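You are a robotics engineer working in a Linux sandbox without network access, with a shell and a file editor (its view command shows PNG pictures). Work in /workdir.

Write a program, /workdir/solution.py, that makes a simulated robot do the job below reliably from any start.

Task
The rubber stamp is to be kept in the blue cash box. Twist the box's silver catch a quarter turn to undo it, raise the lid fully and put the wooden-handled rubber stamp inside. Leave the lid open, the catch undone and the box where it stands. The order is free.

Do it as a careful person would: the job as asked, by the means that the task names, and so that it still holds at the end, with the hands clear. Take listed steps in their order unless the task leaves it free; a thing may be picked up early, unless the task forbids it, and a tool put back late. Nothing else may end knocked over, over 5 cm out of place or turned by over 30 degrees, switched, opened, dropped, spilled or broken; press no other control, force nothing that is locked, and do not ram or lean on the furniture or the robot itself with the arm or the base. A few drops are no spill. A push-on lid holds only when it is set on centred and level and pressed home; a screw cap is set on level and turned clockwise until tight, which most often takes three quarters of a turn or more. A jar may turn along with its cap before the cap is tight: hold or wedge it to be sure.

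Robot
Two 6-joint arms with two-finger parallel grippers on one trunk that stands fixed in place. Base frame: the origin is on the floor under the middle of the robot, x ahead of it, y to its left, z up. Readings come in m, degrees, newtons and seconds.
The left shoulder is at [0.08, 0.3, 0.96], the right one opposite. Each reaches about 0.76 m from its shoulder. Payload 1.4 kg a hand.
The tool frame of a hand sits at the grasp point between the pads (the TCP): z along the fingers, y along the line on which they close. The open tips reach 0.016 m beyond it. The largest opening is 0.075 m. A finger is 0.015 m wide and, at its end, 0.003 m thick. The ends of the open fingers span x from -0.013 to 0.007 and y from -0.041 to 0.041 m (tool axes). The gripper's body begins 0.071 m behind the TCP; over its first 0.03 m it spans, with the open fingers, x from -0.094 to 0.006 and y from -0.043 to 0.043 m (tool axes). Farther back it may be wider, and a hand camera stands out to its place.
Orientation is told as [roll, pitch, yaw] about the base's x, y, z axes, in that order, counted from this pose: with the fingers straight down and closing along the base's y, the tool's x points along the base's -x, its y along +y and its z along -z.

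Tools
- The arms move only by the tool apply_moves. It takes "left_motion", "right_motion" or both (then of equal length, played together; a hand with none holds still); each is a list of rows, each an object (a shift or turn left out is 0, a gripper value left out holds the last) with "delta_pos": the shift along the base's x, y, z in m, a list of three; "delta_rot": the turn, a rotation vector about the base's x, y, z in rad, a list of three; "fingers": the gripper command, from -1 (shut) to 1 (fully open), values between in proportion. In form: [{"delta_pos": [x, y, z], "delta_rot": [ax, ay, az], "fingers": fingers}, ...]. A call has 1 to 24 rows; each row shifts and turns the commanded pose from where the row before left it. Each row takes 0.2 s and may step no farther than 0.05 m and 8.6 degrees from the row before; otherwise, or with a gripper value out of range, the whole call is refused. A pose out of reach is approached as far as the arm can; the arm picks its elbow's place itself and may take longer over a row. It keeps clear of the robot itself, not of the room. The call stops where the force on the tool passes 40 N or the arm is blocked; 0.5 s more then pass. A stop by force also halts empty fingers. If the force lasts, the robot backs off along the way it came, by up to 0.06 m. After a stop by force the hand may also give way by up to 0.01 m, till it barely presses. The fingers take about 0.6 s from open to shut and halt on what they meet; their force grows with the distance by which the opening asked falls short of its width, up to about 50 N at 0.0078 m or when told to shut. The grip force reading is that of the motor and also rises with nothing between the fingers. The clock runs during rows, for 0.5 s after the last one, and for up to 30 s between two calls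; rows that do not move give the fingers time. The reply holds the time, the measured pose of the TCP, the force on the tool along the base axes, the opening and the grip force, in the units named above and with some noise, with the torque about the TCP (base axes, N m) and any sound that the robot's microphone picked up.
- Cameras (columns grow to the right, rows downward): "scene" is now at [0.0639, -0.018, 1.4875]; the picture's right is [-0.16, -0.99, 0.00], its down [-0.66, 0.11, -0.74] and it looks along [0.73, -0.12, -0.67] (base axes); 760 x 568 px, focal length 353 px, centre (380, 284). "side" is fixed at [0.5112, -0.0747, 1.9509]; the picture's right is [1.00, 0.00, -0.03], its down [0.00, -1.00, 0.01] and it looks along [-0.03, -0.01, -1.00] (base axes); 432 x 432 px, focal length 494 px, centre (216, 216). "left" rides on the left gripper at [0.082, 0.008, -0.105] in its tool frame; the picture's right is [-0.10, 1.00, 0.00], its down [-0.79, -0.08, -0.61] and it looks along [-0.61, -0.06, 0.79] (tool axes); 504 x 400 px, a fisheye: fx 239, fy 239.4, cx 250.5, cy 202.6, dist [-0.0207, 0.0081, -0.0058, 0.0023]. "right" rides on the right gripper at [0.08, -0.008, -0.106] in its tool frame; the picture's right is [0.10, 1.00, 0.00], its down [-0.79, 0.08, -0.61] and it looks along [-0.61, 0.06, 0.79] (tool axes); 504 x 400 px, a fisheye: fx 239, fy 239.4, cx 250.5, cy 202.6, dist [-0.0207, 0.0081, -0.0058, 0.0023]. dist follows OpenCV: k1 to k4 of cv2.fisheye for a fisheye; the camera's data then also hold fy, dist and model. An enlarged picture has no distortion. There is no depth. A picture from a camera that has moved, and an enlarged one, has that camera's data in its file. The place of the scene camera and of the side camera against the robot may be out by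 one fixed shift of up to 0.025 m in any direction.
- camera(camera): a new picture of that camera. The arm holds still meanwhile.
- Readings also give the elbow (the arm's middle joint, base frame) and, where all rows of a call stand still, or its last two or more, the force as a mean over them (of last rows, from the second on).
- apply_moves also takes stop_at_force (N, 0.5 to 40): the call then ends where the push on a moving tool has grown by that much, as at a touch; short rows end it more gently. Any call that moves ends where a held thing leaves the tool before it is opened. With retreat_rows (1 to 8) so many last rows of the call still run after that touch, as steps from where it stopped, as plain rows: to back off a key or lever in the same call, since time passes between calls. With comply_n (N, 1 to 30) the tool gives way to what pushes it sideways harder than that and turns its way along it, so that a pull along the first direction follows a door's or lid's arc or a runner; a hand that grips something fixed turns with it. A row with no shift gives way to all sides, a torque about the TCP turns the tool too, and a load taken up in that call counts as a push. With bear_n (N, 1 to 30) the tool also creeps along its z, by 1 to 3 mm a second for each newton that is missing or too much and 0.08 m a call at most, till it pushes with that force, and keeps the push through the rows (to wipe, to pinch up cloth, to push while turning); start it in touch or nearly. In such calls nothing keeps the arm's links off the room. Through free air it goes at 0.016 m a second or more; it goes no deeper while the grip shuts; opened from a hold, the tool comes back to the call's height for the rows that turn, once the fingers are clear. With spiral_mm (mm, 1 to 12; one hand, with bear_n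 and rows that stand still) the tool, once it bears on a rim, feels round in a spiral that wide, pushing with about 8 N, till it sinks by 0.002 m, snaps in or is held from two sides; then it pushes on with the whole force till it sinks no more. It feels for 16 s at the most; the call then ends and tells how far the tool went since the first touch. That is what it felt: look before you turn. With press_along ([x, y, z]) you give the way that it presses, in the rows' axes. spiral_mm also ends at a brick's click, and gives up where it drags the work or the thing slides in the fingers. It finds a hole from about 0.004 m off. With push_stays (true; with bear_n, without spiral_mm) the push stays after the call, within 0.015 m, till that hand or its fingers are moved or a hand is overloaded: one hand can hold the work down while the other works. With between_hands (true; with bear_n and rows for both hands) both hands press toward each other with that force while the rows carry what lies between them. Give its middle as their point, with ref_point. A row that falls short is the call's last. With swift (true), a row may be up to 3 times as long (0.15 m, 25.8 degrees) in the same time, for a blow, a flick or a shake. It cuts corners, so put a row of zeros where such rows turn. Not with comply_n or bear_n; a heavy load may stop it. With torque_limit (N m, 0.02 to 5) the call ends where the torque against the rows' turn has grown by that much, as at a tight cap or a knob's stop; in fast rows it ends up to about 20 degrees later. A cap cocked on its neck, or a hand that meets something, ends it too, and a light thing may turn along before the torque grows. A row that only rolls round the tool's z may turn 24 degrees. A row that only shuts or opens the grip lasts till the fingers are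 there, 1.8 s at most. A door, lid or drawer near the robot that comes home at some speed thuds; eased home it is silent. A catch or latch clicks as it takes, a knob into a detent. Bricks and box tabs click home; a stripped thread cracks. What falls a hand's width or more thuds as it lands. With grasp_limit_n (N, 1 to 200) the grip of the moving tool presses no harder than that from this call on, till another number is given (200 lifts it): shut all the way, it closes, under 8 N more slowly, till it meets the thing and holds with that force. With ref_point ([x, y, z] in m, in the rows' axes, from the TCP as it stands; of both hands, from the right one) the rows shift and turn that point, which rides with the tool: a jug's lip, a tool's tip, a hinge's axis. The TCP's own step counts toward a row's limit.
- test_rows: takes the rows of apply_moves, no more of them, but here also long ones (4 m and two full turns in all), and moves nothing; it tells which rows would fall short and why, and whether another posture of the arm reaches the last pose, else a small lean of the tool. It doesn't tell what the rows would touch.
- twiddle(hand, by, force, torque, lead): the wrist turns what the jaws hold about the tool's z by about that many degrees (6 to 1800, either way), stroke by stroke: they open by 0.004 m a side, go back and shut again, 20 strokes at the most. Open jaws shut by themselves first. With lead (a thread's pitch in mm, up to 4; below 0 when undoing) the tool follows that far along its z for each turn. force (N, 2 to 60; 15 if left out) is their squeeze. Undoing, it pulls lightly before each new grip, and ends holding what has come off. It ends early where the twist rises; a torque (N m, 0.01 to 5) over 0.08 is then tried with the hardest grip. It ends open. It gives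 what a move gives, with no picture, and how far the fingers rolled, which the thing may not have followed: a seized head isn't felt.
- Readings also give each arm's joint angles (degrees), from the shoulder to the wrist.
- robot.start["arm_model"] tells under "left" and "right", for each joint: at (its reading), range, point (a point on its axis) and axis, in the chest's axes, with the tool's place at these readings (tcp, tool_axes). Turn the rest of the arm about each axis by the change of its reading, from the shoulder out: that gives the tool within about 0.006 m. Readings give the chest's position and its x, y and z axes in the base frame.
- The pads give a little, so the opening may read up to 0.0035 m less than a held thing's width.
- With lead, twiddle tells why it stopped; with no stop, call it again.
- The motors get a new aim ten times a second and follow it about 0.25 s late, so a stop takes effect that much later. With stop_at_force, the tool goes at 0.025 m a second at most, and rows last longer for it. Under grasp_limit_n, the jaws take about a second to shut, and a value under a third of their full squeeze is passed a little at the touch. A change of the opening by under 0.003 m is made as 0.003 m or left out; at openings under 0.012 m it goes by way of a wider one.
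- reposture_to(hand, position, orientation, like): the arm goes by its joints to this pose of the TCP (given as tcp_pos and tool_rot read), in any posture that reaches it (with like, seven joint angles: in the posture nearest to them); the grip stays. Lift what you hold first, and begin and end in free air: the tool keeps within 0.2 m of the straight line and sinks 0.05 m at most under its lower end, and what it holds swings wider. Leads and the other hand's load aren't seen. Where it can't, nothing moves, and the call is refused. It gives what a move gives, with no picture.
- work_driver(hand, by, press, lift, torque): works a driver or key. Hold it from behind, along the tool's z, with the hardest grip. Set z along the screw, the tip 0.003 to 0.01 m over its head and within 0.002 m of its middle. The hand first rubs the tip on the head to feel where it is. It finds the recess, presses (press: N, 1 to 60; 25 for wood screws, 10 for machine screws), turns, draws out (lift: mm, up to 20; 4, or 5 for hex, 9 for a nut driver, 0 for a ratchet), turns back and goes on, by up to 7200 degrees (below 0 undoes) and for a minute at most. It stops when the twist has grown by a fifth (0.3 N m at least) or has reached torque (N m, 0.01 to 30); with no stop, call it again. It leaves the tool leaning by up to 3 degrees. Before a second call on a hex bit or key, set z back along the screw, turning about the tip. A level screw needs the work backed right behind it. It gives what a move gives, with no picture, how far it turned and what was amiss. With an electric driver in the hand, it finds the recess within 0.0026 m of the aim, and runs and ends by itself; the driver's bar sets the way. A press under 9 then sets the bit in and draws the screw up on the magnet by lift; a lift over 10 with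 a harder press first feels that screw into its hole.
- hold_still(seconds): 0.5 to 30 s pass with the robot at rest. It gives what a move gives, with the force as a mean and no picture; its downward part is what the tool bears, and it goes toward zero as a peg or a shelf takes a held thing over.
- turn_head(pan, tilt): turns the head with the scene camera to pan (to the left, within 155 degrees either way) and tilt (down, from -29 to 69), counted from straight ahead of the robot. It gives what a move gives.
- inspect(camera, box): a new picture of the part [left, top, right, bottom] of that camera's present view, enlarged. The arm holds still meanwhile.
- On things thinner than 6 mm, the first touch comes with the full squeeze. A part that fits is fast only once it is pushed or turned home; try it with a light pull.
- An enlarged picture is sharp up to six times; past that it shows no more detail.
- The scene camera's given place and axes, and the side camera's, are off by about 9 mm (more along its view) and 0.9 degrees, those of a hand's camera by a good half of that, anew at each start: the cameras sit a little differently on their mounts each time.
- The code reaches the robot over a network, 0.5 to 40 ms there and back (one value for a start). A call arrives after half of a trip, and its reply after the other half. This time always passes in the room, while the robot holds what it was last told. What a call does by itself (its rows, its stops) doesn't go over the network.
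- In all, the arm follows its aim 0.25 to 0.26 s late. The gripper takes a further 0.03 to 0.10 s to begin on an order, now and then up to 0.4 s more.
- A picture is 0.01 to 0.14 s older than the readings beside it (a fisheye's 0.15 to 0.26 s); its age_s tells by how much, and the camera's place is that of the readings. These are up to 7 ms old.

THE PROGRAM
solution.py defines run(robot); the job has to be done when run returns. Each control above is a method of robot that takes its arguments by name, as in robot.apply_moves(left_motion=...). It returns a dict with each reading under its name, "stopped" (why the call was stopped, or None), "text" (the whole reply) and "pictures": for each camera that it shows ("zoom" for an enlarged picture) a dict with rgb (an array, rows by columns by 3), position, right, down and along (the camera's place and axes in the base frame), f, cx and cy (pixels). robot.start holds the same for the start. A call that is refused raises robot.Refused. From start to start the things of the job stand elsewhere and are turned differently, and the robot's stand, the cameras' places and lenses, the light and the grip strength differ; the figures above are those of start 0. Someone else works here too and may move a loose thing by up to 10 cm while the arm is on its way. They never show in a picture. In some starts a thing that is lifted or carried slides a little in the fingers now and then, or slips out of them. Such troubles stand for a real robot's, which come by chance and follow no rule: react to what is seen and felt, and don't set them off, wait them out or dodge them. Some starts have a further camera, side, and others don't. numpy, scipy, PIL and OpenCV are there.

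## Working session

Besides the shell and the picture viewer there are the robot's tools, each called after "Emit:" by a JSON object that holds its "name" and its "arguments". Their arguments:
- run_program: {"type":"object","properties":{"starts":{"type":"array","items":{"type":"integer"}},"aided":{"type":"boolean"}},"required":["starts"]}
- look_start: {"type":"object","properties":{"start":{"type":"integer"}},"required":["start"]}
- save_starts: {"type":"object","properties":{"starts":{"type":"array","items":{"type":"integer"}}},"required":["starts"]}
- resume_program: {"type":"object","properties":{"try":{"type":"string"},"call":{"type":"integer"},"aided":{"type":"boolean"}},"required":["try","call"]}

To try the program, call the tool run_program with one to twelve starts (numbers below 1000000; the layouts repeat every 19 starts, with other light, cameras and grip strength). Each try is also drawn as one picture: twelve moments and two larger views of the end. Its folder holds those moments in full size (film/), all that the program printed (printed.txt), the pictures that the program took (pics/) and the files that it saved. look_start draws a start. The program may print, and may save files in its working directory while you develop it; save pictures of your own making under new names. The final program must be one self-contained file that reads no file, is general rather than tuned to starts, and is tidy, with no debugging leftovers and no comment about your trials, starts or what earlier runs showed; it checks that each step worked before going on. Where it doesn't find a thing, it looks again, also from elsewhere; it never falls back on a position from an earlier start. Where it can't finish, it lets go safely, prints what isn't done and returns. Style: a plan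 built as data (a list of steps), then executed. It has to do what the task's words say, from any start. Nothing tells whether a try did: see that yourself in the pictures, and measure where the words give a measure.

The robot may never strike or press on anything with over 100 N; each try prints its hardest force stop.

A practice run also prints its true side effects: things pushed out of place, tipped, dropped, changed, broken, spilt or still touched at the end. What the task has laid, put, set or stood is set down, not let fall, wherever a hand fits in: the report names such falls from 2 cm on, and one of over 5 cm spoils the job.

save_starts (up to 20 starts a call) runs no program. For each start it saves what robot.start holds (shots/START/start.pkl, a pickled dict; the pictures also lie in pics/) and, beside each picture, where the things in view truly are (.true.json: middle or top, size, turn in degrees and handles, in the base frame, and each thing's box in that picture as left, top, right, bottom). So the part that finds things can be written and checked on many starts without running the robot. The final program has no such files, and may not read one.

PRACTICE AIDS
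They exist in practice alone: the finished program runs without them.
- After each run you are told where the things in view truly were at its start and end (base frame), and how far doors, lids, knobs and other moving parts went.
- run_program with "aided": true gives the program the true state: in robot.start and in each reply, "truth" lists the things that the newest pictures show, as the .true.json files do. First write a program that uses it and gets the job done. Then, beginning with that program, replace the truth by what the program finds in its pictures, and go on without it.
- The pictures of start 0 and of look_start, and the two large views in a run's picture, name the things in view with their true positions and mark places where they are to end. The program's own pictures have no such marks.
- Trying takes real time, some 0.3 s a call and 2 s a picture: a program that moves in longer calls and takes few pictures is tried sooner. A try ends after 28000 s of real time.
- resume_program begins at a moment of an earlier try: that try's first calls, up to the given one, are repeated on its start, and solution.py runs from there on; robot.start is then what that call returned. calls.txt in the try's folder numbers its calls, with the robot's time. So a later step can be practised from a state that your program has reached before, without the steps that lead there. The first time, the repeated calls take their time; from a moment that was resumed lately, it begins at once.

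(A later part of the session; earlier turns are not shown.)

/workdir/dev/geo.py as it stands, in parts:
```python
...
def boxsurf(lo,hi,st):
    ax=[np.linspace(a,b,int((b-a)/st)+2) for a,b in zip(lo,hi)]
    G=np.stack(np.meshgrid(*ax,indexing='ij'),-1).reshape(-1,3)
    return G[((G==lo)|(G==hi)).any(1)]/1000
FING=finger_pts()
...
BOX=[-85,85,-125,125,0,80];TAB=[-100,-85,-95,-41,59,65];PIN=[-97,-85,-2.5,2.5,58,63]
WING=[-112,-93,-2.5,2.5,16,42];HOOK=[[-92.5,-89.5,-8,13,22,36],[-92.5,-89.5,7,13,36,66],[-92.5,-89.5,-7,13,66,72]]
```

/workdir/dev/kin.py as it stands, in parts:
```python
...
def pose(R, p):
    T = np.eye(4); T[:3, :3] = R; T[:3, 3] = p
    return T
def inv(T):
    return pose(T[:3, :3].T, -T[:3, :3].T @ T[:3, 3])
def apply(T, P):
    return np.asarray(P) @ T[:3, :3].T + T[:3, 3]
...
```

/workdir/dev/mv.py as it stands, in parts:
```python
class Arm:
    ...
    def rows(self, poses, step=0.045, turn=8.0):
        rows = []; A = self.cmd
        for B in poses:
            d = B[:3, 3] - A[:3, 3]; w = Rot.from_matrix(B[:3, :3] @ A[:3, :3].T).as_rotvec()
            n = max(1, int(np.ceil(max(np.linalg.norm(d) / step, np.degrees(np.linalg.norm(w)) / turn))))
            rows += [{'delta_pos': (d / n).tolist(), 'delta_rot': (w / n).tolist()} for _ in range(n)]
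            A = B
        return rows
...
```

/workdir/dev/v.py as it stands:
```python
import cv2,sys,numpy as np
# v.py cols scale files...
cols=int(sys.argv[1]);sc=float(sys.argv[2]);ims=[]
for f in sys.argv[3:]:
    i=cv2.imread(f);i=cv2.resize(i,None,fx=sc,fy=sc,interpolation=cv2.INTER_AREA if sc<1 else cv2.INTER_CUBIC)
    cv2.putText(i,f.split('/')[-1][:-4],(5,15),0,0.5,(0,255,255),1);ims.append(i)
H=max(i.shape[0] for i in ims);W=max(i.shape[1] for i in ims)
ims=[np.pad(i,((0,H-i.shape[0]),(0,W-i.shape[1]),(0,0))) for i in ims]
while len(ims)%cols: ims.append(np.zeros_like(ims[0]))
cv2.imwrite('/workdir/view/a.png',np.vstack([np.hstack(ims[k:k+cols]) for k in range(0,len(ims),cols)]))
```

```bash
cd /workdir/dev; cat > vis.py <<'E'
from geo import *
import cv2
from scipy.ndimage import map_coordinates, gaussian_filter1d

class View:
    def __init__(self, pic):
        self.pic = pic
        self.rgb = pic['rgb'].astype(np.float32)
        u, _, vt = np.linalg.svd(np.stack([pic['right'], pic['down'], pic['along']], 1))
        self.T = pose(u @ vt, pic['position'])
        self.f = np.array([pic['f'], pic.get('fy', pic['f'])]); self.c = np.array([pic['cx'], pic['cy']]) - 0.5
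        self.k = pic['dist'] if pic.get('model') == 'fisheye' else None
        s = cv2.GaussianBlur(self.rgb, (0, 0), 0.7)
        self.blue = np.log((s[..., 2] + 8) / (s[..., 0] + 8))
        self.light = np.log(s.mean(2) + 8)
    def project(self, P):
        r = np.hypot(P[..., 0], P[..., 1]) + 1e-9
        if self.k is None: s = 1 / np.maximum(P[..., 2], 1e-3)
        else:
            t = np.arctan2(r, P[..., 2]); s = t * np.polyval(np.r_[self.k[::-1], 1], t * t) / r
        return self.c + self.f * P[..., :2] * s[..., None]
    def rays(self, uv):
        m = (np.asarray(uv, float) - self.c) / self.f
        d = np.concatenate([m, np.ones(m.shape[:-1] + (1,))], -1)
        if self.k is not None:
            r = np.linalg.norm(m, axis=-1) + 1e-9; t = r
            for _ in range(5): t = r / np.polyval(np.r_[self.k[::-1], 1], t * t)
            d = np.concatenate([m * (np.sin(t) / r)[..., None], np.cos(t)[..., None]], -1)
        return d / np.linalg.norm(d, axis=-1, keepdims=True)
    def at(self, img, uv):
        return map_coordinates(img, [uv[..., 1], uv[..., 0]], order=1, mode='nearest')
    def inside(self, uv, pad=3):
        h, w = self.blue.shape
        ok = (uv[..., 0] > pad) & (uv[..., 0] < w - 1 - pad) & (uv[..., 1] > pad) & (uv[..., 1] < h - 1 - pad)
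        return ok & (np.linalg.norm(uv - self.c, axis=-1) < 250 - pad) if self.k is not None else ok

def cuboid_edges(b, step=0.005):
    """points, tangents and the normals of the two faces that meet, along the 12 edges"""
    lo, hi = np.array(b[0::2]) / 1000, np.array(b[1::2]) / 1000; out = []
    E = np.eye(3)
    for a in range(3):
        i, j = [k for k in range(3) if k != a]
        t = np.arange(lo[a] + 0.004, hi[a] - 0.003, step)
        for si, sj in itertools.product((-1, 1), repeat=2):
            p = np.zeros((len(t), 3)); p[:, a] = t; p[:, i] = hi[i] if si > 0 else lo[i]; p[:, j] = hi[j] if sj > 0 else lo[j]
            out.append(np.stack([p, 0 * p + E[a], 0 * p + si * E[i], 0 * p + sj * E[j]], 1))
    return np.vstack(out)
EDGES = cuboid_edges(BOX)

def hand_mask(v, X, opening, grow):
    """X: tool in camera frame"""
    m = np.zeros(v.blue.shape, np.uint8)
    f = FING + [0, opening / 2, 0]
    for P in (f, f * [1, -1, 1], boxsurf([-100,-60,-90],[8,60,-62],10), boxsurf([-74,-30,-170],[-14,30,-90],10)):
        cv2.fillConvexPoly(m, cv2.convexHull(v.project(apply(X, P)).astype(np.int32)), 1)
    return cv2.dilate(m, cv2.getStructuringElement(cv2.MORPH_ELLIPSE, (2 * grow + 1,) * 2)) > 0

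def twist(x, about):
    R = Rot.from_rotvec(x[3:]).as_matrix()
    return pose(R, about - R @ about + x[:3])

def track(v, M0, about, sig, mask=None, ranges=(40, 30, 20, 12, 8, 5, 3, 3), dbg=None):
    """M0: box in camera frame"""
    x = np.zeros(6)
    for rg in ranges:
        M = twist(x, about) @ M0
        P = apply(M, EDGES[:, 0]); t, n1, n2 = (EDGES[:, k] @ M[:3, :3].T for k in (1, 2, 3))
        d = P / np.linalg.norm(P, axis=1, keepdims=True)
        f1, f2 = np.sum(n1 * d, 1), np.sum(n2 * d, 1)
        sil = f1 * f2 < 0; crease = (f1 < -0.1) & (f2 < -0.1) & (rg <= 5)
        uv = v.project(P); tt = v.project(P + 1e-3 * t) - uv; ln = np.linalg.norm(tt, axis=1); tt /= ln[:, None]
        n = np.stack([tt[:, 1], -tt[:, 0]], 1); n *= np.sign(np.sum(n * (v.project(P + 1e-3 * (n1 + n2)) - uv), 1))[:, None]
        use = (sil | crease) & v.inside(uv) & (d[:, 2] > 0.3)
        P, uv, n, tt, sil, ln, E0 = P[use], uv[use], n[use], tt[use], sil[use], ln[use], EDGES[use, 0]
        w = max(1.0, rg / 8); s = np.arange(-rg - 3 * w, rg + 3 * w + .1, 0.5)
        G = uv[:, None] + s[None, :, None] * n[:, None]
        prof = lambda img: sum(v.at(img, G + k * tt[:, None]) for k in (-1.5, 0, 1.5)) / 3
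        b = prof(v.blue); l = prof(v.light)
        grad = lambda a: gaussian_filter1d(a, 2 * w, axis=1, order=1) * 2 * w * 2.5
        k = int(4 * w); inner = np.roll(b, k, 1)
        g = np.where(sil[:, None], -grad(b) * np.clip((inner + 0.45) / 0.4, 0, 1), np.abs(grad(l)))
        bad = ~v.inside(G)
        if mask is not None: bad |= v.at(mask.astype(np.float32), G) > 0.1
        g[bad | (np.abs(s) > rg)[None]] = 0
        j = np.clip((np.minimum(g, 0.8 + 0.1 * g) * np.exp(-0.5 * (s / rg) ** 2)).argmax(1), 1, len(s) - 2); i = np.arange(len(j))
        a0, a1, a2 = g[i, j - 1], g[i, j], g[i, j + 1]
        off = s[j] + 0.5 * np.clip(0.5 * (a0 - a2) / np.minimum(a0 - 2 * a1 + a2, -1e-6), -1, 1)
        ok = (a1 > np.where(sil, 0.2, 0.12)) & (a0 > 0) & (a2 > 0)
        seen = ~bad[:, len(s) // 2]
        if ok.sum() < 12: return M, 0, 0, None
        target = (uv + off[:, None] * n)[ok]; E1 = E0[ok]; nn = n[ok]
        res = lambda x: np.sum((v.project(apply(twist(x, about) @ M0, E1)) - target) * nn, 1)
        c = max(0.6, rg / 5)
        for it in range(5):
            r = res(x); J = np.stack([(res(x + 1e-5 * e) - r) / 1e-5 for e in np.eye(6)], 1)
            cc = c * (3 if it < 2 else 1)
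            wt = 1 / (1 + (r / cc) ** 2) ** (1 if it < 2 else 2) / (2 * c) ** 2
            Hs = J.T @ (J * wt[:, None]) + np.diag(1 / sig ** 2)
            x = x - np.linalg.solve(Hs, J.T @ (wt * r) + x / sig ** 2)
    r = res(x); good = np.abs(r) < 1.2
    if dbg is not None: dbg.update(target=target, good=good, rms=np.sqrt(np.mean(r[good] ** 2)))
    return twist(x, about) @ M0, good.sum(), (good & sil[ok]).sum() / max((seen & sil).sum(), 1), np.sqrt(np.diag(np.linalg.inv(Hs)))

def draw(v, M, parts, k=1, col=(0,255,0), im=None):
    if im is None: im = cv2.resize(v.pic['rgb'], None, fx=k, fy=k, interpolation=cv2.INTER_CUBIC)
    for b in parts:
        V=np.array(list(itertools.product(b[:2],b[2:4],b[4:])))/1000
        for j in range(8):
            for m in (1,2,4):
                if not j&m:
                    u=(v.project(apply(M,np.linspace(V[j],V[j|m],20)))+.5)*k-.5;cv2.polylines(im,[(u*16).astype(np.int32)],False,col,1,cv2.LINE_AA,4)
    return im
E
cat > tr1.py <<'E'
from vis import *
import pickle,time
np.set_printoptions(precision=1,suppress=True,linewidth=200,floatmode='fixed',sign=' ')
n=0;rows=[]
for s in (6,2,13):
    B,log,pics=pickle.load(open(f'../runs/009_start{s}/o.pkl','rb'))
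    for h,pic,T,q,o in pics:
        if 'dist' not in pic: continue
        v=View(pic);X=inv(v.T)@T;dbg={}
        M,cnt,fr,sd=track(v,inv(v.T)@B,X[:3,3],np.r_[[0.012]*3,[0.07]*3],hand_mask(v,X,o,10),dbg=dbg)
        Tt=B@inv(M)@X;E=inv(T)@Tt
        rows.append((s,h,q,T,Tt))
        print(s,h[0],cnt,'%.2f %.2f'%(fr,dbg['rms']),'sd',sd[:3]*1e3,'q',np.round(q).astype(int),'tool err',E[:3,3]*1e3,np.degrees(Rot.from_matrix(E[:3,:3]).as_rotvec()))
        im=draw(v,M,[TAB,WING])
        for p,g in zip(dbg['target'],dbg['good']): cv2.circle(im,tuple(np.round(p).astype(int).tolist()),1,(0,255,0) if g else (255,0,0),-1)
        cv2.imwrite(f'/tmp/q{n:02d}.png',im[20:330,40:470,::-1]);n+=1
pickle.dump(rows,open('/tmp/rows.pkl','wb'))
E
time python3 tr1.py; python3 v.py 4 0.9 /tmp/q{00,03,07,10,12,15,19,22,24,27,31,34}.png
```

```text
6 l 159 0.57 0.36 sd [ 0.5  0.5  0.6] q [-15  11  85  47 -24  44] tool err [ 12.2  -3.2 -10.6] [ 0.5  0.1 -7.5]
6 l 105 0.59 0.24 sd [ 0.6  1.4  1.3] q [-34   8  94  38  20  47] tool err [28.8 -0.6 -8.4] [ 2.5  0.1 -6.6]
6 l 119 0.68 0.39 sd [ 0.3  0.7  0.3] q [-26  35  50  57  21  21] tool err [11.8 -4.4 -2.5] [ 1.2  0.4 -6.0]
6 l 148 0.87 0.53 sd [ 0.6  1.1  0.8] q [-24  23  72  50   9 -97] tool err [ 1.8 -2.6 -5.3] [-1.1  1.6 -6.1]
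6 l 220 0.75 0.38 sd [ 0.6  0.4  0.8] q [-10 -18 134   0 -20  86] tool err [12.1 -5.7 -9.4] [ 1.2 -0.8 -6.6]
6 l 50 0.44 0.35 sd [  5.4   7.1  10.0] q [ -5  54  27  50 -32 108] tool err [ 7.9  1.3  5.4] [-1.4  2.0 -0.3]
6 r 117 0.53 0.32 sd [ 0.5  0.4  0.4] q [ 36  20 106 -27  -9 -62] tool err [ 14.8  13.2   4.3] [-1.9  3.1 -2.4]
6 r 214 0.98 0.24 sd [ 0.8  0.4  0.7] q [34 26 63 49 -8 36] tool err [ 8.1 -2.7  3.6] [ 3.1  1.7 -3.2]
6 r 128 0.58 0.33 sd [ 0.9  0.4  0.7] q [ 38  20  84  19 -18 -59] tool err [ 10.2   8.3   5.4] [-1.6  2.7 -3.0]
6 r 148 0.70 0.37 sd [ 1.5  1.7  0.9] q [ 43  25  66  50 -18 -10] tool err [11.1 -6.7 -1.8] [ 0.6  4.0 -3.4]
6 r 156 0.69 0.27 sd [ 1.4  0.3  0.8] q [ 29  24  74  37  11   7] tool err [10.6 -6.0  3.2] [ 1.7  3.4 -2.1]
6 r 150 0.74 0.51 sd [ 1.2  0.4  0.7] q [ 22  41  41  64  41 -64] tool err [11.1  3.0 -1.4] [-1.9  3.0  0.4]
2 l 227 0.80 0.45 sd [ 0.6  0.6  0.6] q [ -8  12  80  60 -42  38] tool err [ 5.1  1.5  0.2] [-2.5  1.7  1.0]
2 l 155 0.98 0.34 sd [ 0.7  1.0  0.5] q [-24  17  80  38  -9 -63] tool err [ 5.8  2.2  1.7] [-1.2 -1.5  2.3]
2 l 213 0.99 0.27 sd [ 0.6  0.7  0.4] q [-25   8  92  29  16  13] tool err [ 2.8 -0.1 -2.8] [-1.4  0.1  1.4]
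2 l 198 0.99 0.30 sd [ 1.0  0.4  0.8] q [-26  23  72  41 -13 -22] tool err [ 4.6  1.5  3.7] [-2.1 -0.8  1.8]
2 l 84 0.65 0.44 sd [ 0.9  1.7  1.9] q [ -42    6  111    5   17 -106] tool err [13.2  4.9 -0.2] [-0.1  3.4  3.6]
2 l 170 1.00 0.32 sd [ 0.4  0.8  0.4] q [-28  15  84  41  14 -87] tool err [ 7.6  2.6 -1.9] [ 0.4 -1.5  1.3]
2 r 198 0.94 0.32 sd [ 0.7  2.3  1.4] q [  19    4  107   25   31  109] tool err [-3.8 -7.6 -0.1] [ 0.7 -2.8 -2.7]
2 r 124 0.60 0.31 sd [ 0.8  0.6  0.5] q [ 34  35  48  57  11 -33] tool err [-1.6 -5.8  0.9] [ 1.0  2.5 -3.1]
2 r 180 0.89 0.39 sd [ 0.8  0.2  0.4] q [ 18  33  60  44  33 -44] tool err [-1.1 -3.6  5.2] [ 0.5  2.8 -3.0]
2 r 116 0.62 0.25 sd [ 1.0  1.1  1.4] q [ 18  52  24  60  35  23] tool err [ 20.8 -10.8 -37.3] [ 3.2 -0.5 -3.7]
2 r 106 0.77 0.38 sd [ 1.4  4.1  1.8] q [ 32  36  67  21  -2 -81] tool err [ 19.6  -4.0 -29.1] [-1.8  2.0 -3.2]
2 r 120 0.46 0.28 sd [ 0.9  0.5  1.2] q [ 39  12  87  41 -10 -72] tool err [-3.3 -8.4 -1.3] [-0.4  2.3 -4.2]
13 l 165 0.96 0.41 sd [ 0.6  0.3  0.3] q [-33  33  59  40  13   2] tool err [  6.4   6.1  11.5] [-0.5  3.2  0.7]
13 l 194 0.78 0.48 sd [ 0.8  0.6  0.7] q [-13   9 113 -15 -10  63] tool err [ 4.2 -5.9 11.5] [ 2.5  1.3 -0.0]
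13 l 150 0.69 0.40 sd [ 0.7  0.6  0.7] q [-18  25  67  41  -8  -2] tool err [ 0.5  5.7  8.2] [-0.7  3.3  1.2]
13 l 200 0.96 0.44 sd [ 1.5  0.6  1.4] q [-14  41  36  67 -17  84] tool err [-2.1  1.9  5.2] [ 2.9  0.7 -0.6]
13 l 144 0.63 0.55 sd [ 1.0  0.5  0.4] q [-26  21  90   3   6  53] tool err [ 5.6 -4.3 14.6] [ 2.1  1.6  1.3]
13 l 113 0.57 0.45 sd [ 2.1  2.1  0.7] q [-36  51  25  62  16 -61] tool err [ 3.3  2.4 -0.5] [ 0.6  2.4  0.0]
13 r 140 0.69 0.41 sd [ 1.9  1.2  0.8] q [ 28  30  68  33 -12 -62] tool err [ 10.7  -3.2 -20.3] [-0.8  2.7 -1.4]
13 r 134 0.60 0.48 sd [ 1.1  1.3  2.0] q [ 21  38  39  68  11  36] tool err [ 11.5  -8.5 -21.1] [ 3.3  1.4 -1.2]
13 r 141 0.63 0.38 sd [ 1.3  1.7  1.9] q [ 25   9 127 -45  -1 -72] tool err [ 10.9  -1.7 -17.1] [-1.6  1.9 -1.9]
13 r 201 0.92 0.36 sd [ 0.4  0.7  0.4] q [ 52  56  44  15 -68 -63] tool err [  8.0  -4.2 -17.0] [ 0.8  0.8 -3.2]
13 r 111 0.42 0.34 sd [ 1.1  1.1  2.0] q [ 42  16 109 -12 -38 -78] tool err [  9.1  -4.5 -15.1] [-0.8  1.0 -3.0]
13 r 203 0.80 0.34 sd [ 0.7  0.6  0.6] q [ 27  16 104 -11   7 -64] tool err [ 12.1  -1.1 -18.1] [-1.3  1.8 -1.1]
real	0m3.245s
user	0m3.186s
sys	0m0.131s
```

View /workdir/view/a.png

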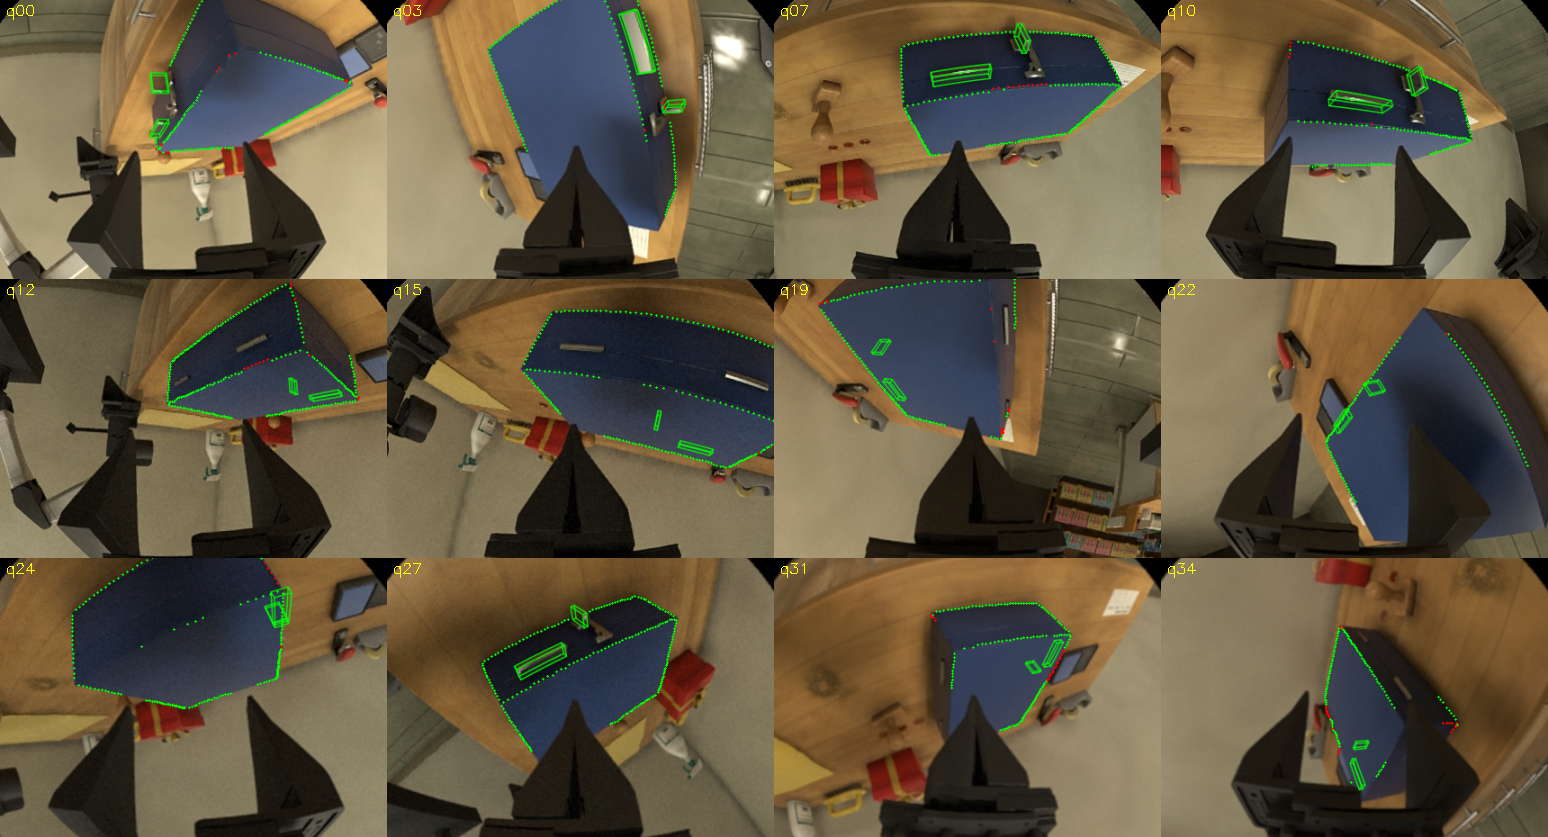

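```bash
cd /workdir/dev; cat > col1.py <<'E'
from vis import *
import pickle
n=0
for s in (6,2,13):
    B,log,pics=pickle.load(open(f'../runs/009_start{s}/o.pkl','rb'))
    for h,pic,T,q,o in pics:
        if 'dist' not in pic: continue
        a=cv2.GaussianBlur(pic['rgb'].astype(np.float32),(0,0),0.8)+6
        if n in (0,10,22,34):
            fs=[np.log(a[...,2]/a[...,0]),np.log(a[...,2]/a[...,1])*2,np.log(a[...,2]*a[...,0]**.3/a[...,1]**1.3)*2.5]
            cv2.imwrite(f'/tmp/q{n:02d}.png',np.hstack([pic['rgb'][:,:,::-1]]+[cv2.applyColorMap(np.clip(128+f*100,0,255).astype(np.uint8),cv2.COLORMAP_TURBO) for f in fs])[20:330])
        n+=1
E
python3 col1.py; python3 v.py 1 0.75 /tmp/q{00,10,22,34}.png
```

```text
(no output)
```

View /workdir/view/a.png

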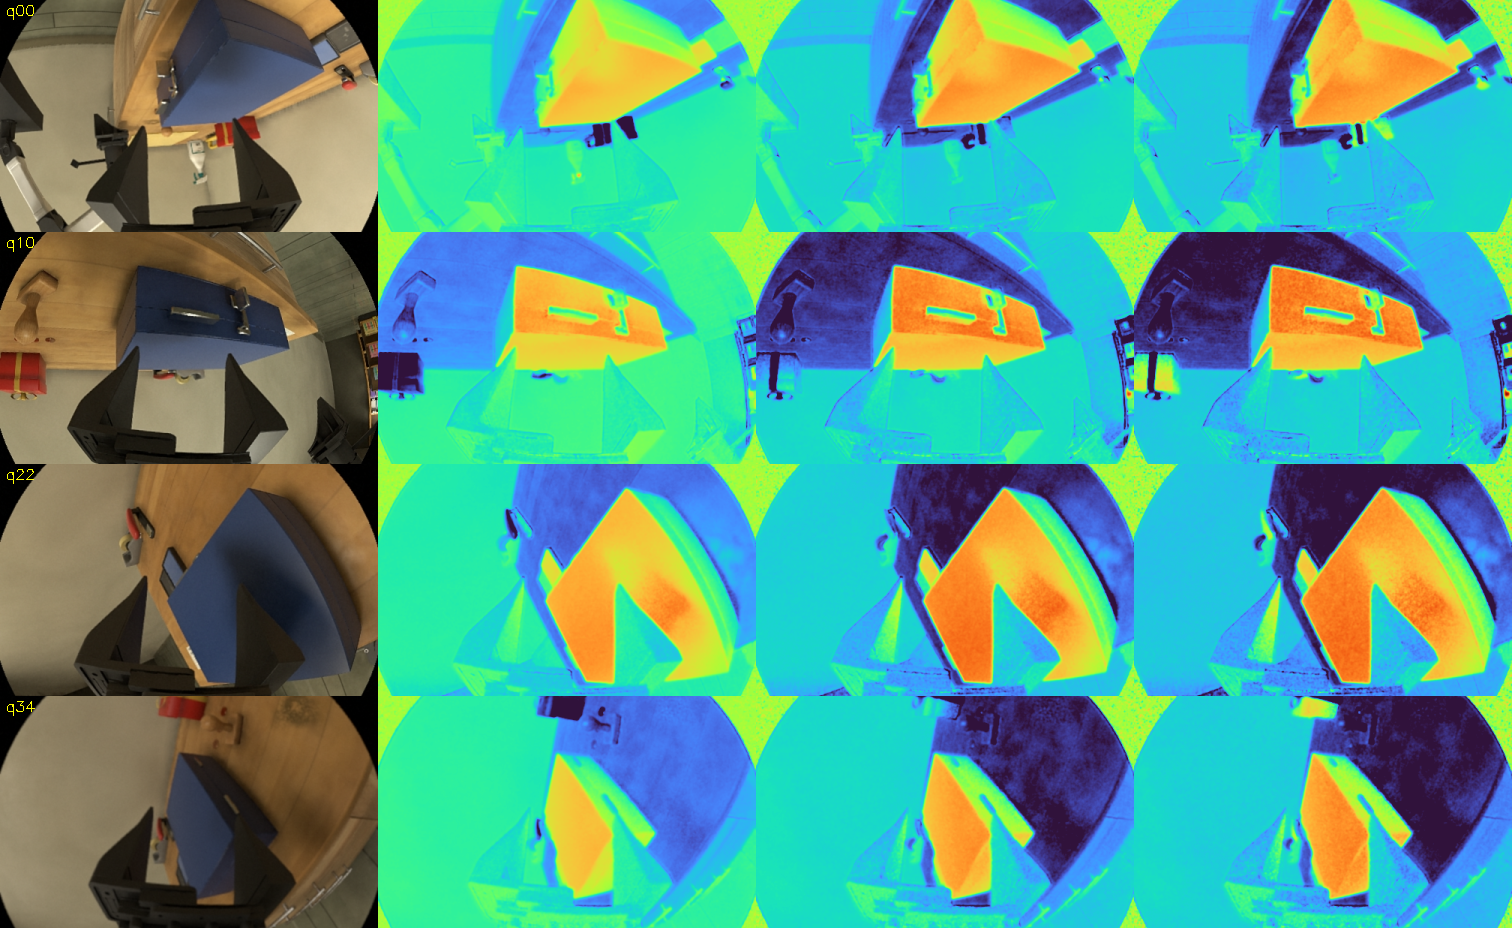

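```bash
cd /workdir/dev; python3 - <<'E'
s=open('vis.py').read()
s=s.replace("self.blue = np.log((s[..., 2] + 8) / (s[..., 0] + 8))","self.blue = 2 * np.log((s[..., 2] + 6) / (s[..., 1] + 6))")
old=s[s.index("def track("):s.index("def draw(")]
new='''def edge_profiles(v, M, edges, reach, mask):
    """Edge strength along the normals of the model's visible edges."""
    P = apply(M, edges[:, 0]); t, n1, n2 = (edges[:, k] @ M[:3, :3].T for k in (1, 2, 3))
    d = P / np.linalg.norm(P, axis=1, keepdims=True)
    f1, f2 = np.sum(n1 * d, 1), np.sum(n2 * d, 1)
    uv = v.project(P); along = v.project(P + 1e-3 * t) - uv; ln = np.linalg.norm(along, axis=1); along /= ln[:, None]
    n = np.stack([along[:, 1], -along[:, 0]], 1); n *= np.sign(np.sum(n * (v.project(P + 1e-3 * (n1 + n2)) - uv), 1))[:, None]
    use = (np.minimum(f1, f2) < 0) & v.inside(uv) & (d[:, 2] > 0.3)
    if mask is not None: use &= v.at(mask, uv) < 0.5
    rim = (np.maximum(f1, f2) > -0.02)[use]; uv, n, along = uv[use], n[use], along[use]
    s = np.arange(-reach - 4, reach + 4.1, 0.5); G = uv[:, None] + s[None, :, None] * n[:, None]
    blue, light = (sum(v.at(img, G + k * along[:, None]) for k in (-1.5, 0, 1.5)) / 3 for img in (v.blue, v.light))
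    slope = lambda a: gaussian_filter1d(a, 1.2, axis=1, order=1) * 6
    soft = gaussian_filter1d(blue, 2, axis=1); inner, outer = np.roll(soft, 6, 1), np.roll(soft, -6, 1)
    ramp = lambda a, lo, hi: np.clip((a - lo) / (hi - lo), 0, 1)
    g = np.hypot(slope(light), 0.4 * slope(blue))
    peak = (g >= np.roll(g, 1, 1)) & (g >= np.roll(g, -1, 1))
    outline = ramp(inner - outer, 0.15, 0.6) * ramp(inner, -0.9, -0.4) * ramp(-outer, -0.1, 0.35)
    crease = 0.6 * ramp(np.minimum(inner, outer), -0.7, -0.3) * ramp(np.maximum(inner, outer), -0.1, 0.2)
    w = peak * ramp(g, 0.06, 0.3) * np.where(rim[:, None], outline, crease) * v.inside(G) * (np.abs(s) <= reach)
    if mask is not None: w *= v.at(mask, G) < 0.1
    a, b = np.roll(g, 1, 1), np.roll(g, -1, 1)
    where = s + np.clip(0.25 * (a - b) / np.minimum(a - 2 * g + b, -1e-6), -0.5, 0.5)
    top = np.argsort(-w, axis=1)[:, :4]
    return edges[use, 0], uv, n, np.take_along_axis(where, top, 1), np.take_along_axis(w, top, 1), rim

def track(v, M0, about, sig, mask=None, starts=40, edges=EDGES, dbg=None):
    """M0: box in camera frame"""
    x = np.zeros(6); rng = np.random.default_rng(0)
    for reach, widths, count in ((50, (16, 11, 8, 5, 3), starts), (16, (6, 4, 3, 2, 1.5), starts // 3), (5, (2, 1.2, 0.8), 1), (3, (0.8, 0.6, 0.6), 1)):
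        if count == 0: continue
        M = twist(x, about) @ M0
        P, uv, n, where, w, rim = edge_profiles(v, M, edges, reach, mask)
        if len(P) < 20: return M, 0, 0, np.ones(6)
        J = np.stack([np.sum((v.project(apply(twist(x + 1e-5 * e, about) @ M0, P)) - uv) * n, 1) / 1e-5 for e in np.eye(6)], 1)
        D = rng.normal(size=(count, 6)) * sig * reach / 70; D[0] = 0
        for width in np.repeat(widths, 3):
            r = where - (D @ J.T)[..., None]; k = w * np.exp(-0.5 * (r / width) ** 2)
            tot = k.sum(2); pull = (k * r).sum(2) / (tot + 1e-9); wt = tot / (tot + 0.1) / (3 * width) ** 2
            Hs = np.einsum('ki,ia,ib->kab', wt, J, J, optimize=True) + np.diag(sig ** -2.0)
            D += np.linalg.solve(Hs, ((wt * pull) @ J - (x + D) / sig ** 2)[..., None])[..., 0]
        best = (k.max(2).sum(1) - np.sum(((x + D) / sig) ** 2, 1)).argmax()
        x = x + D[best]
    good = tot[best] > 0.1
    if dbg is not None:
        dbg.update(target=uv + n * (J @ D[best] + pull[best])[:, None], good=good, rms=np.sqrt(np.mean(pull[best][good] ** 2)))
    return twist(x, about) @ M0, good.sum(), good[rim].mean(), np.sqrt(np.diag(np.linalg.inv(Hs[best])))

'''
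s=s.replace(old,new).replace("(2 * grow + 1,) * 2)) > 0","(2 * grow + 1,) * 2)).astype(np.float32)")
open('vis.py','w').write(s)
E
time python3 tr1.py | cut -c1-150; python3 v.py 4 0.9 /tmp/q{00,01,05,10,16,21,22,23,29,31,32,34}.png
```

```text
6 l 217 0.86 0.29 sd [ 0.4  0.5  0.5] q [-15  11  85  47 -24  44] tool err [12.1 -3.4 -9.3] [ 0.3  0.1 -7.5]
6 l 199 0.88 0.26 sd [ 0.6  0.7  0.8] q [-34   8  94  38  20  47] tool err [12.4 -4.1 -4.2] [ 2.3  0.4 -6.6]
6 l 147 0.84 0.25 sd [ 0.3  0.8  0.4] q [-26  35  50  57  21  21] tool err [11.8 -4.6 -1.9] [ 1.1  0.4 -6.1]
6 l 157 0.90 0.34 sd [ 0.6  1.2  0.9] q [-24  23  72  50   9 -97] tool err [ 2.9 -2.6 -3.9] [-1.0  1.1 -5.9]
6 l 251 0.95 0.32 sd [ 0.7  0.5  0.8] q [-10 -18 134   0 -20  86] tool err [10.3 -7.3 -6.5] [ 0.8 -0.6 -6.6]
6 l 153 0.99 0.28 sd [ 1.1  0.8  2.4] q [ -5  54  27  50 -32 108] tool err [10.0 -9.1 -7.9] [ 0.1 -0.4 -7.0]
6 r 173 0.94 0.33 sd [ 0.6  0.5  0.5] q [ 36  20 106 -27  -9 -62] tool err [ 14.6  13.5   4.8] [-1.9  3.2 -2.4]
6 r 221 0.97 0.17 sd [ 1.1  0.5  1.0] q [34 26 63 49 -8 36] tool err [ 7.8 -2.7  4.8] [ 3.1  1.6 -3.2]
6 r 180 0.96 0.27 sd [ 1.1  0.5  0.7] q [ 38  20  84  19 -18 -59] tool err [ 9.7  8.6  5.9] [-1.6  2.8 -2.9]
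6 r 184 0.86 0.35 sd [ 0.9  1.0  0.8] q [ 43  25  66  50 -18 -10] tool err [ 6.4 -1.7  0.6] [ 1.1  4.6 -3.3]
6 r 186 0.84 0.26 sd [ 0.8  0.4  0.7] q [ 29  24  74  37  11   7] tool err [10.1 -3.0  4.5] [ 2.3  3.3 -1.9]
6 r 232 0.93 0.45 sd [ 0.5  0.4  0.6] q [ 22  41  41  64  41 -64] tool err [ 10.9   2.5   1.7] [-1.6  3.1  0.4]
2 l 263 0.99 0.34 sd [ 0.6  0.6  0.6] q [ -8  12  80  60 -42  38] tool err [ 5.5  2.9  2.1] [-2.3  1.5  1.2]
2 l 156 0.98 0.27 sd [ 1.0  1.4  0.7] q [-24  17  80  38  -9 -63] tool err [ 5.9  2.7  3.1] [-1.0 -1.7  2.3]
2 l 261 0.97 0.24 sd [ 0.4  0.7  0.6] q [-25   8  92  29  16  13] tool err [ 2.6 -0.7 -2.2] [-1.6  0.1  1.3]
2 l 205 1.00 0.28 sd [ 1.3  0.6  1.1] q [-26  23  72  41 -13 -22] tool err [ 4.2  2.4  3.8] [-2.0 -0.7  1.9]
2 l 91 0.66 0.43 sd [ 1.0  1.5  1.9] q [ -42    6  111    5   17 -106] tool err [-4.5  5.7 -6.8] [-0.1  7.5  4.3]
2 l 181 0.99 0.40 sd [ 0.5  1.1  0.6] q [-28  15  84  41  14 -87] tool err [ 5.1  1.3 -1.9] [ 0.0 -0.6  1.0]
2 r 205 0.98 0.35 sd [ 0.9  2.6  1.8] q [  19    4  107   25   31  109] tool err [-2.2 -7.4  4.9] [ 0.6 -3.1 -2.9]
2 r 205 0.98 0.30 sd [ 0.6  0.6  0.5] q [ 34  35  48  57  11 -33] tool err [-1.6 -5.8  1.8] [ 1.1  2.4 -3.2]
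2 r 196 0.99 0.32 sd [ 0.8  0.3  0.4] q [ 18  33  60  44  33 -44] tool err [-1.3 -3.4  6.2] [ 0.5  2.8 -3.0]
2 r 223 1.00 0.32 sd [ 0.4  0.5  0.4] q [ 18  52  24  60  35  23] tool err [-0.2 -9.0  6.0] [ 2.5 -0.0 -3.5]
2 r 164 0.93 0.37 sd [ 0.5  1.4  0.5] q [ 32  36  67  21  -2 -81] tool err [-4.1 -3.4  3.4] [-1.6  2.0 -3.3]
2 r 188 0.92 0.31 sd [ 1.0  0.6  1.1] q [ 39  12  87  41 -10 -72] tool err [-4.1 -7.7  0.1] [-0.2  2.4 -4.2]
13 l 174 0.97 0.48 sd [ 0.7  0.4  0.4] q [-33  33  59  40  13   2] tool err [  6.5   6.6  12.1] [-0.4  3.2  0.7]
13 l 224 0.96 0.38 sd [ 0.7  0.7  0.7] q [-13   9 113 -15 -10  63] tool err [ 2.5 -7.8 13.1] [ 2.3  1.4 -0.0]
13 l 208 0.92 0.43 sd [ 0.5  0.7  0.6] q [-18  25  67  41  -8  -2] tool err [  1.9   3.6  12.3] [-0.7  2.7  0.7]
13 l 199 0.96 0.45 sd [ 1.8  0.7  1.6] q [-14  41  36  67 -17  84] tool err [-2.8  1.2  6.3] [ 2.9  0.7 -0.4]
13 l 207 0.94 0.52 sd [ 0.6  0.4  0.5] q [-26  21  90   3   6  53] tool err [ 5.5 -4.2 15.6] [ 2.2  1.7  1.2]
13 l 192 0.83 0.39 sd [ 0.4  0.7  0.6] q [-36  51  25  62  16 -61] tool err [-2.3 10.6 13.8] [-2.1  1.8  0.7]
13 r 167 0.85 0.36 sd [ 1.7  1.1  1.0] q [ 28  30  68  33 -12 -62] tool err [ 10.8  -3.1 -17.8] [-0.8  2.3 -1.3]
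13 r 179 0.97 0.40 sd [ 1.0  1.1  1.0] q [ 21  38  39  68  11  36] tool err [ 13.1 -10.1 -13.8] [ 2.5  0.8 -1.1]
13 r 184 0.96 0.27 sd [ 1.3  1.5  1.3] q [ 25   9 127 -45  -1 -72] tool err [ 10.6   0.4 -15.3] [-1.4  1.6 -1.3]
13 r 214 0.98 0.35 sd [ 0.4  0.8  0.5] q [ 52  56  44  15 -68 -63] tool err [  7.8  -4.0 -16.4] [ 0.7  0.8 -3.1]
13 r 178 0.88 0.35 sd [ 1.2  1.0  1.7] q [ 42  16 109 -12 -38 -78] tool err [  6.4  -3.1 -15.5] [-0.7  1.5 -2.7]
13 r 257 0.87 0.50 sd [ 0.7  0.4  0.6] q [ 27  16 104 -11   7 -64] tool err [ 12.7  -2.2 -16.1] [-1.6  1.7 -1.0]
real	0m2.879s
user	0m2.800s
sys	0m0.117s
```

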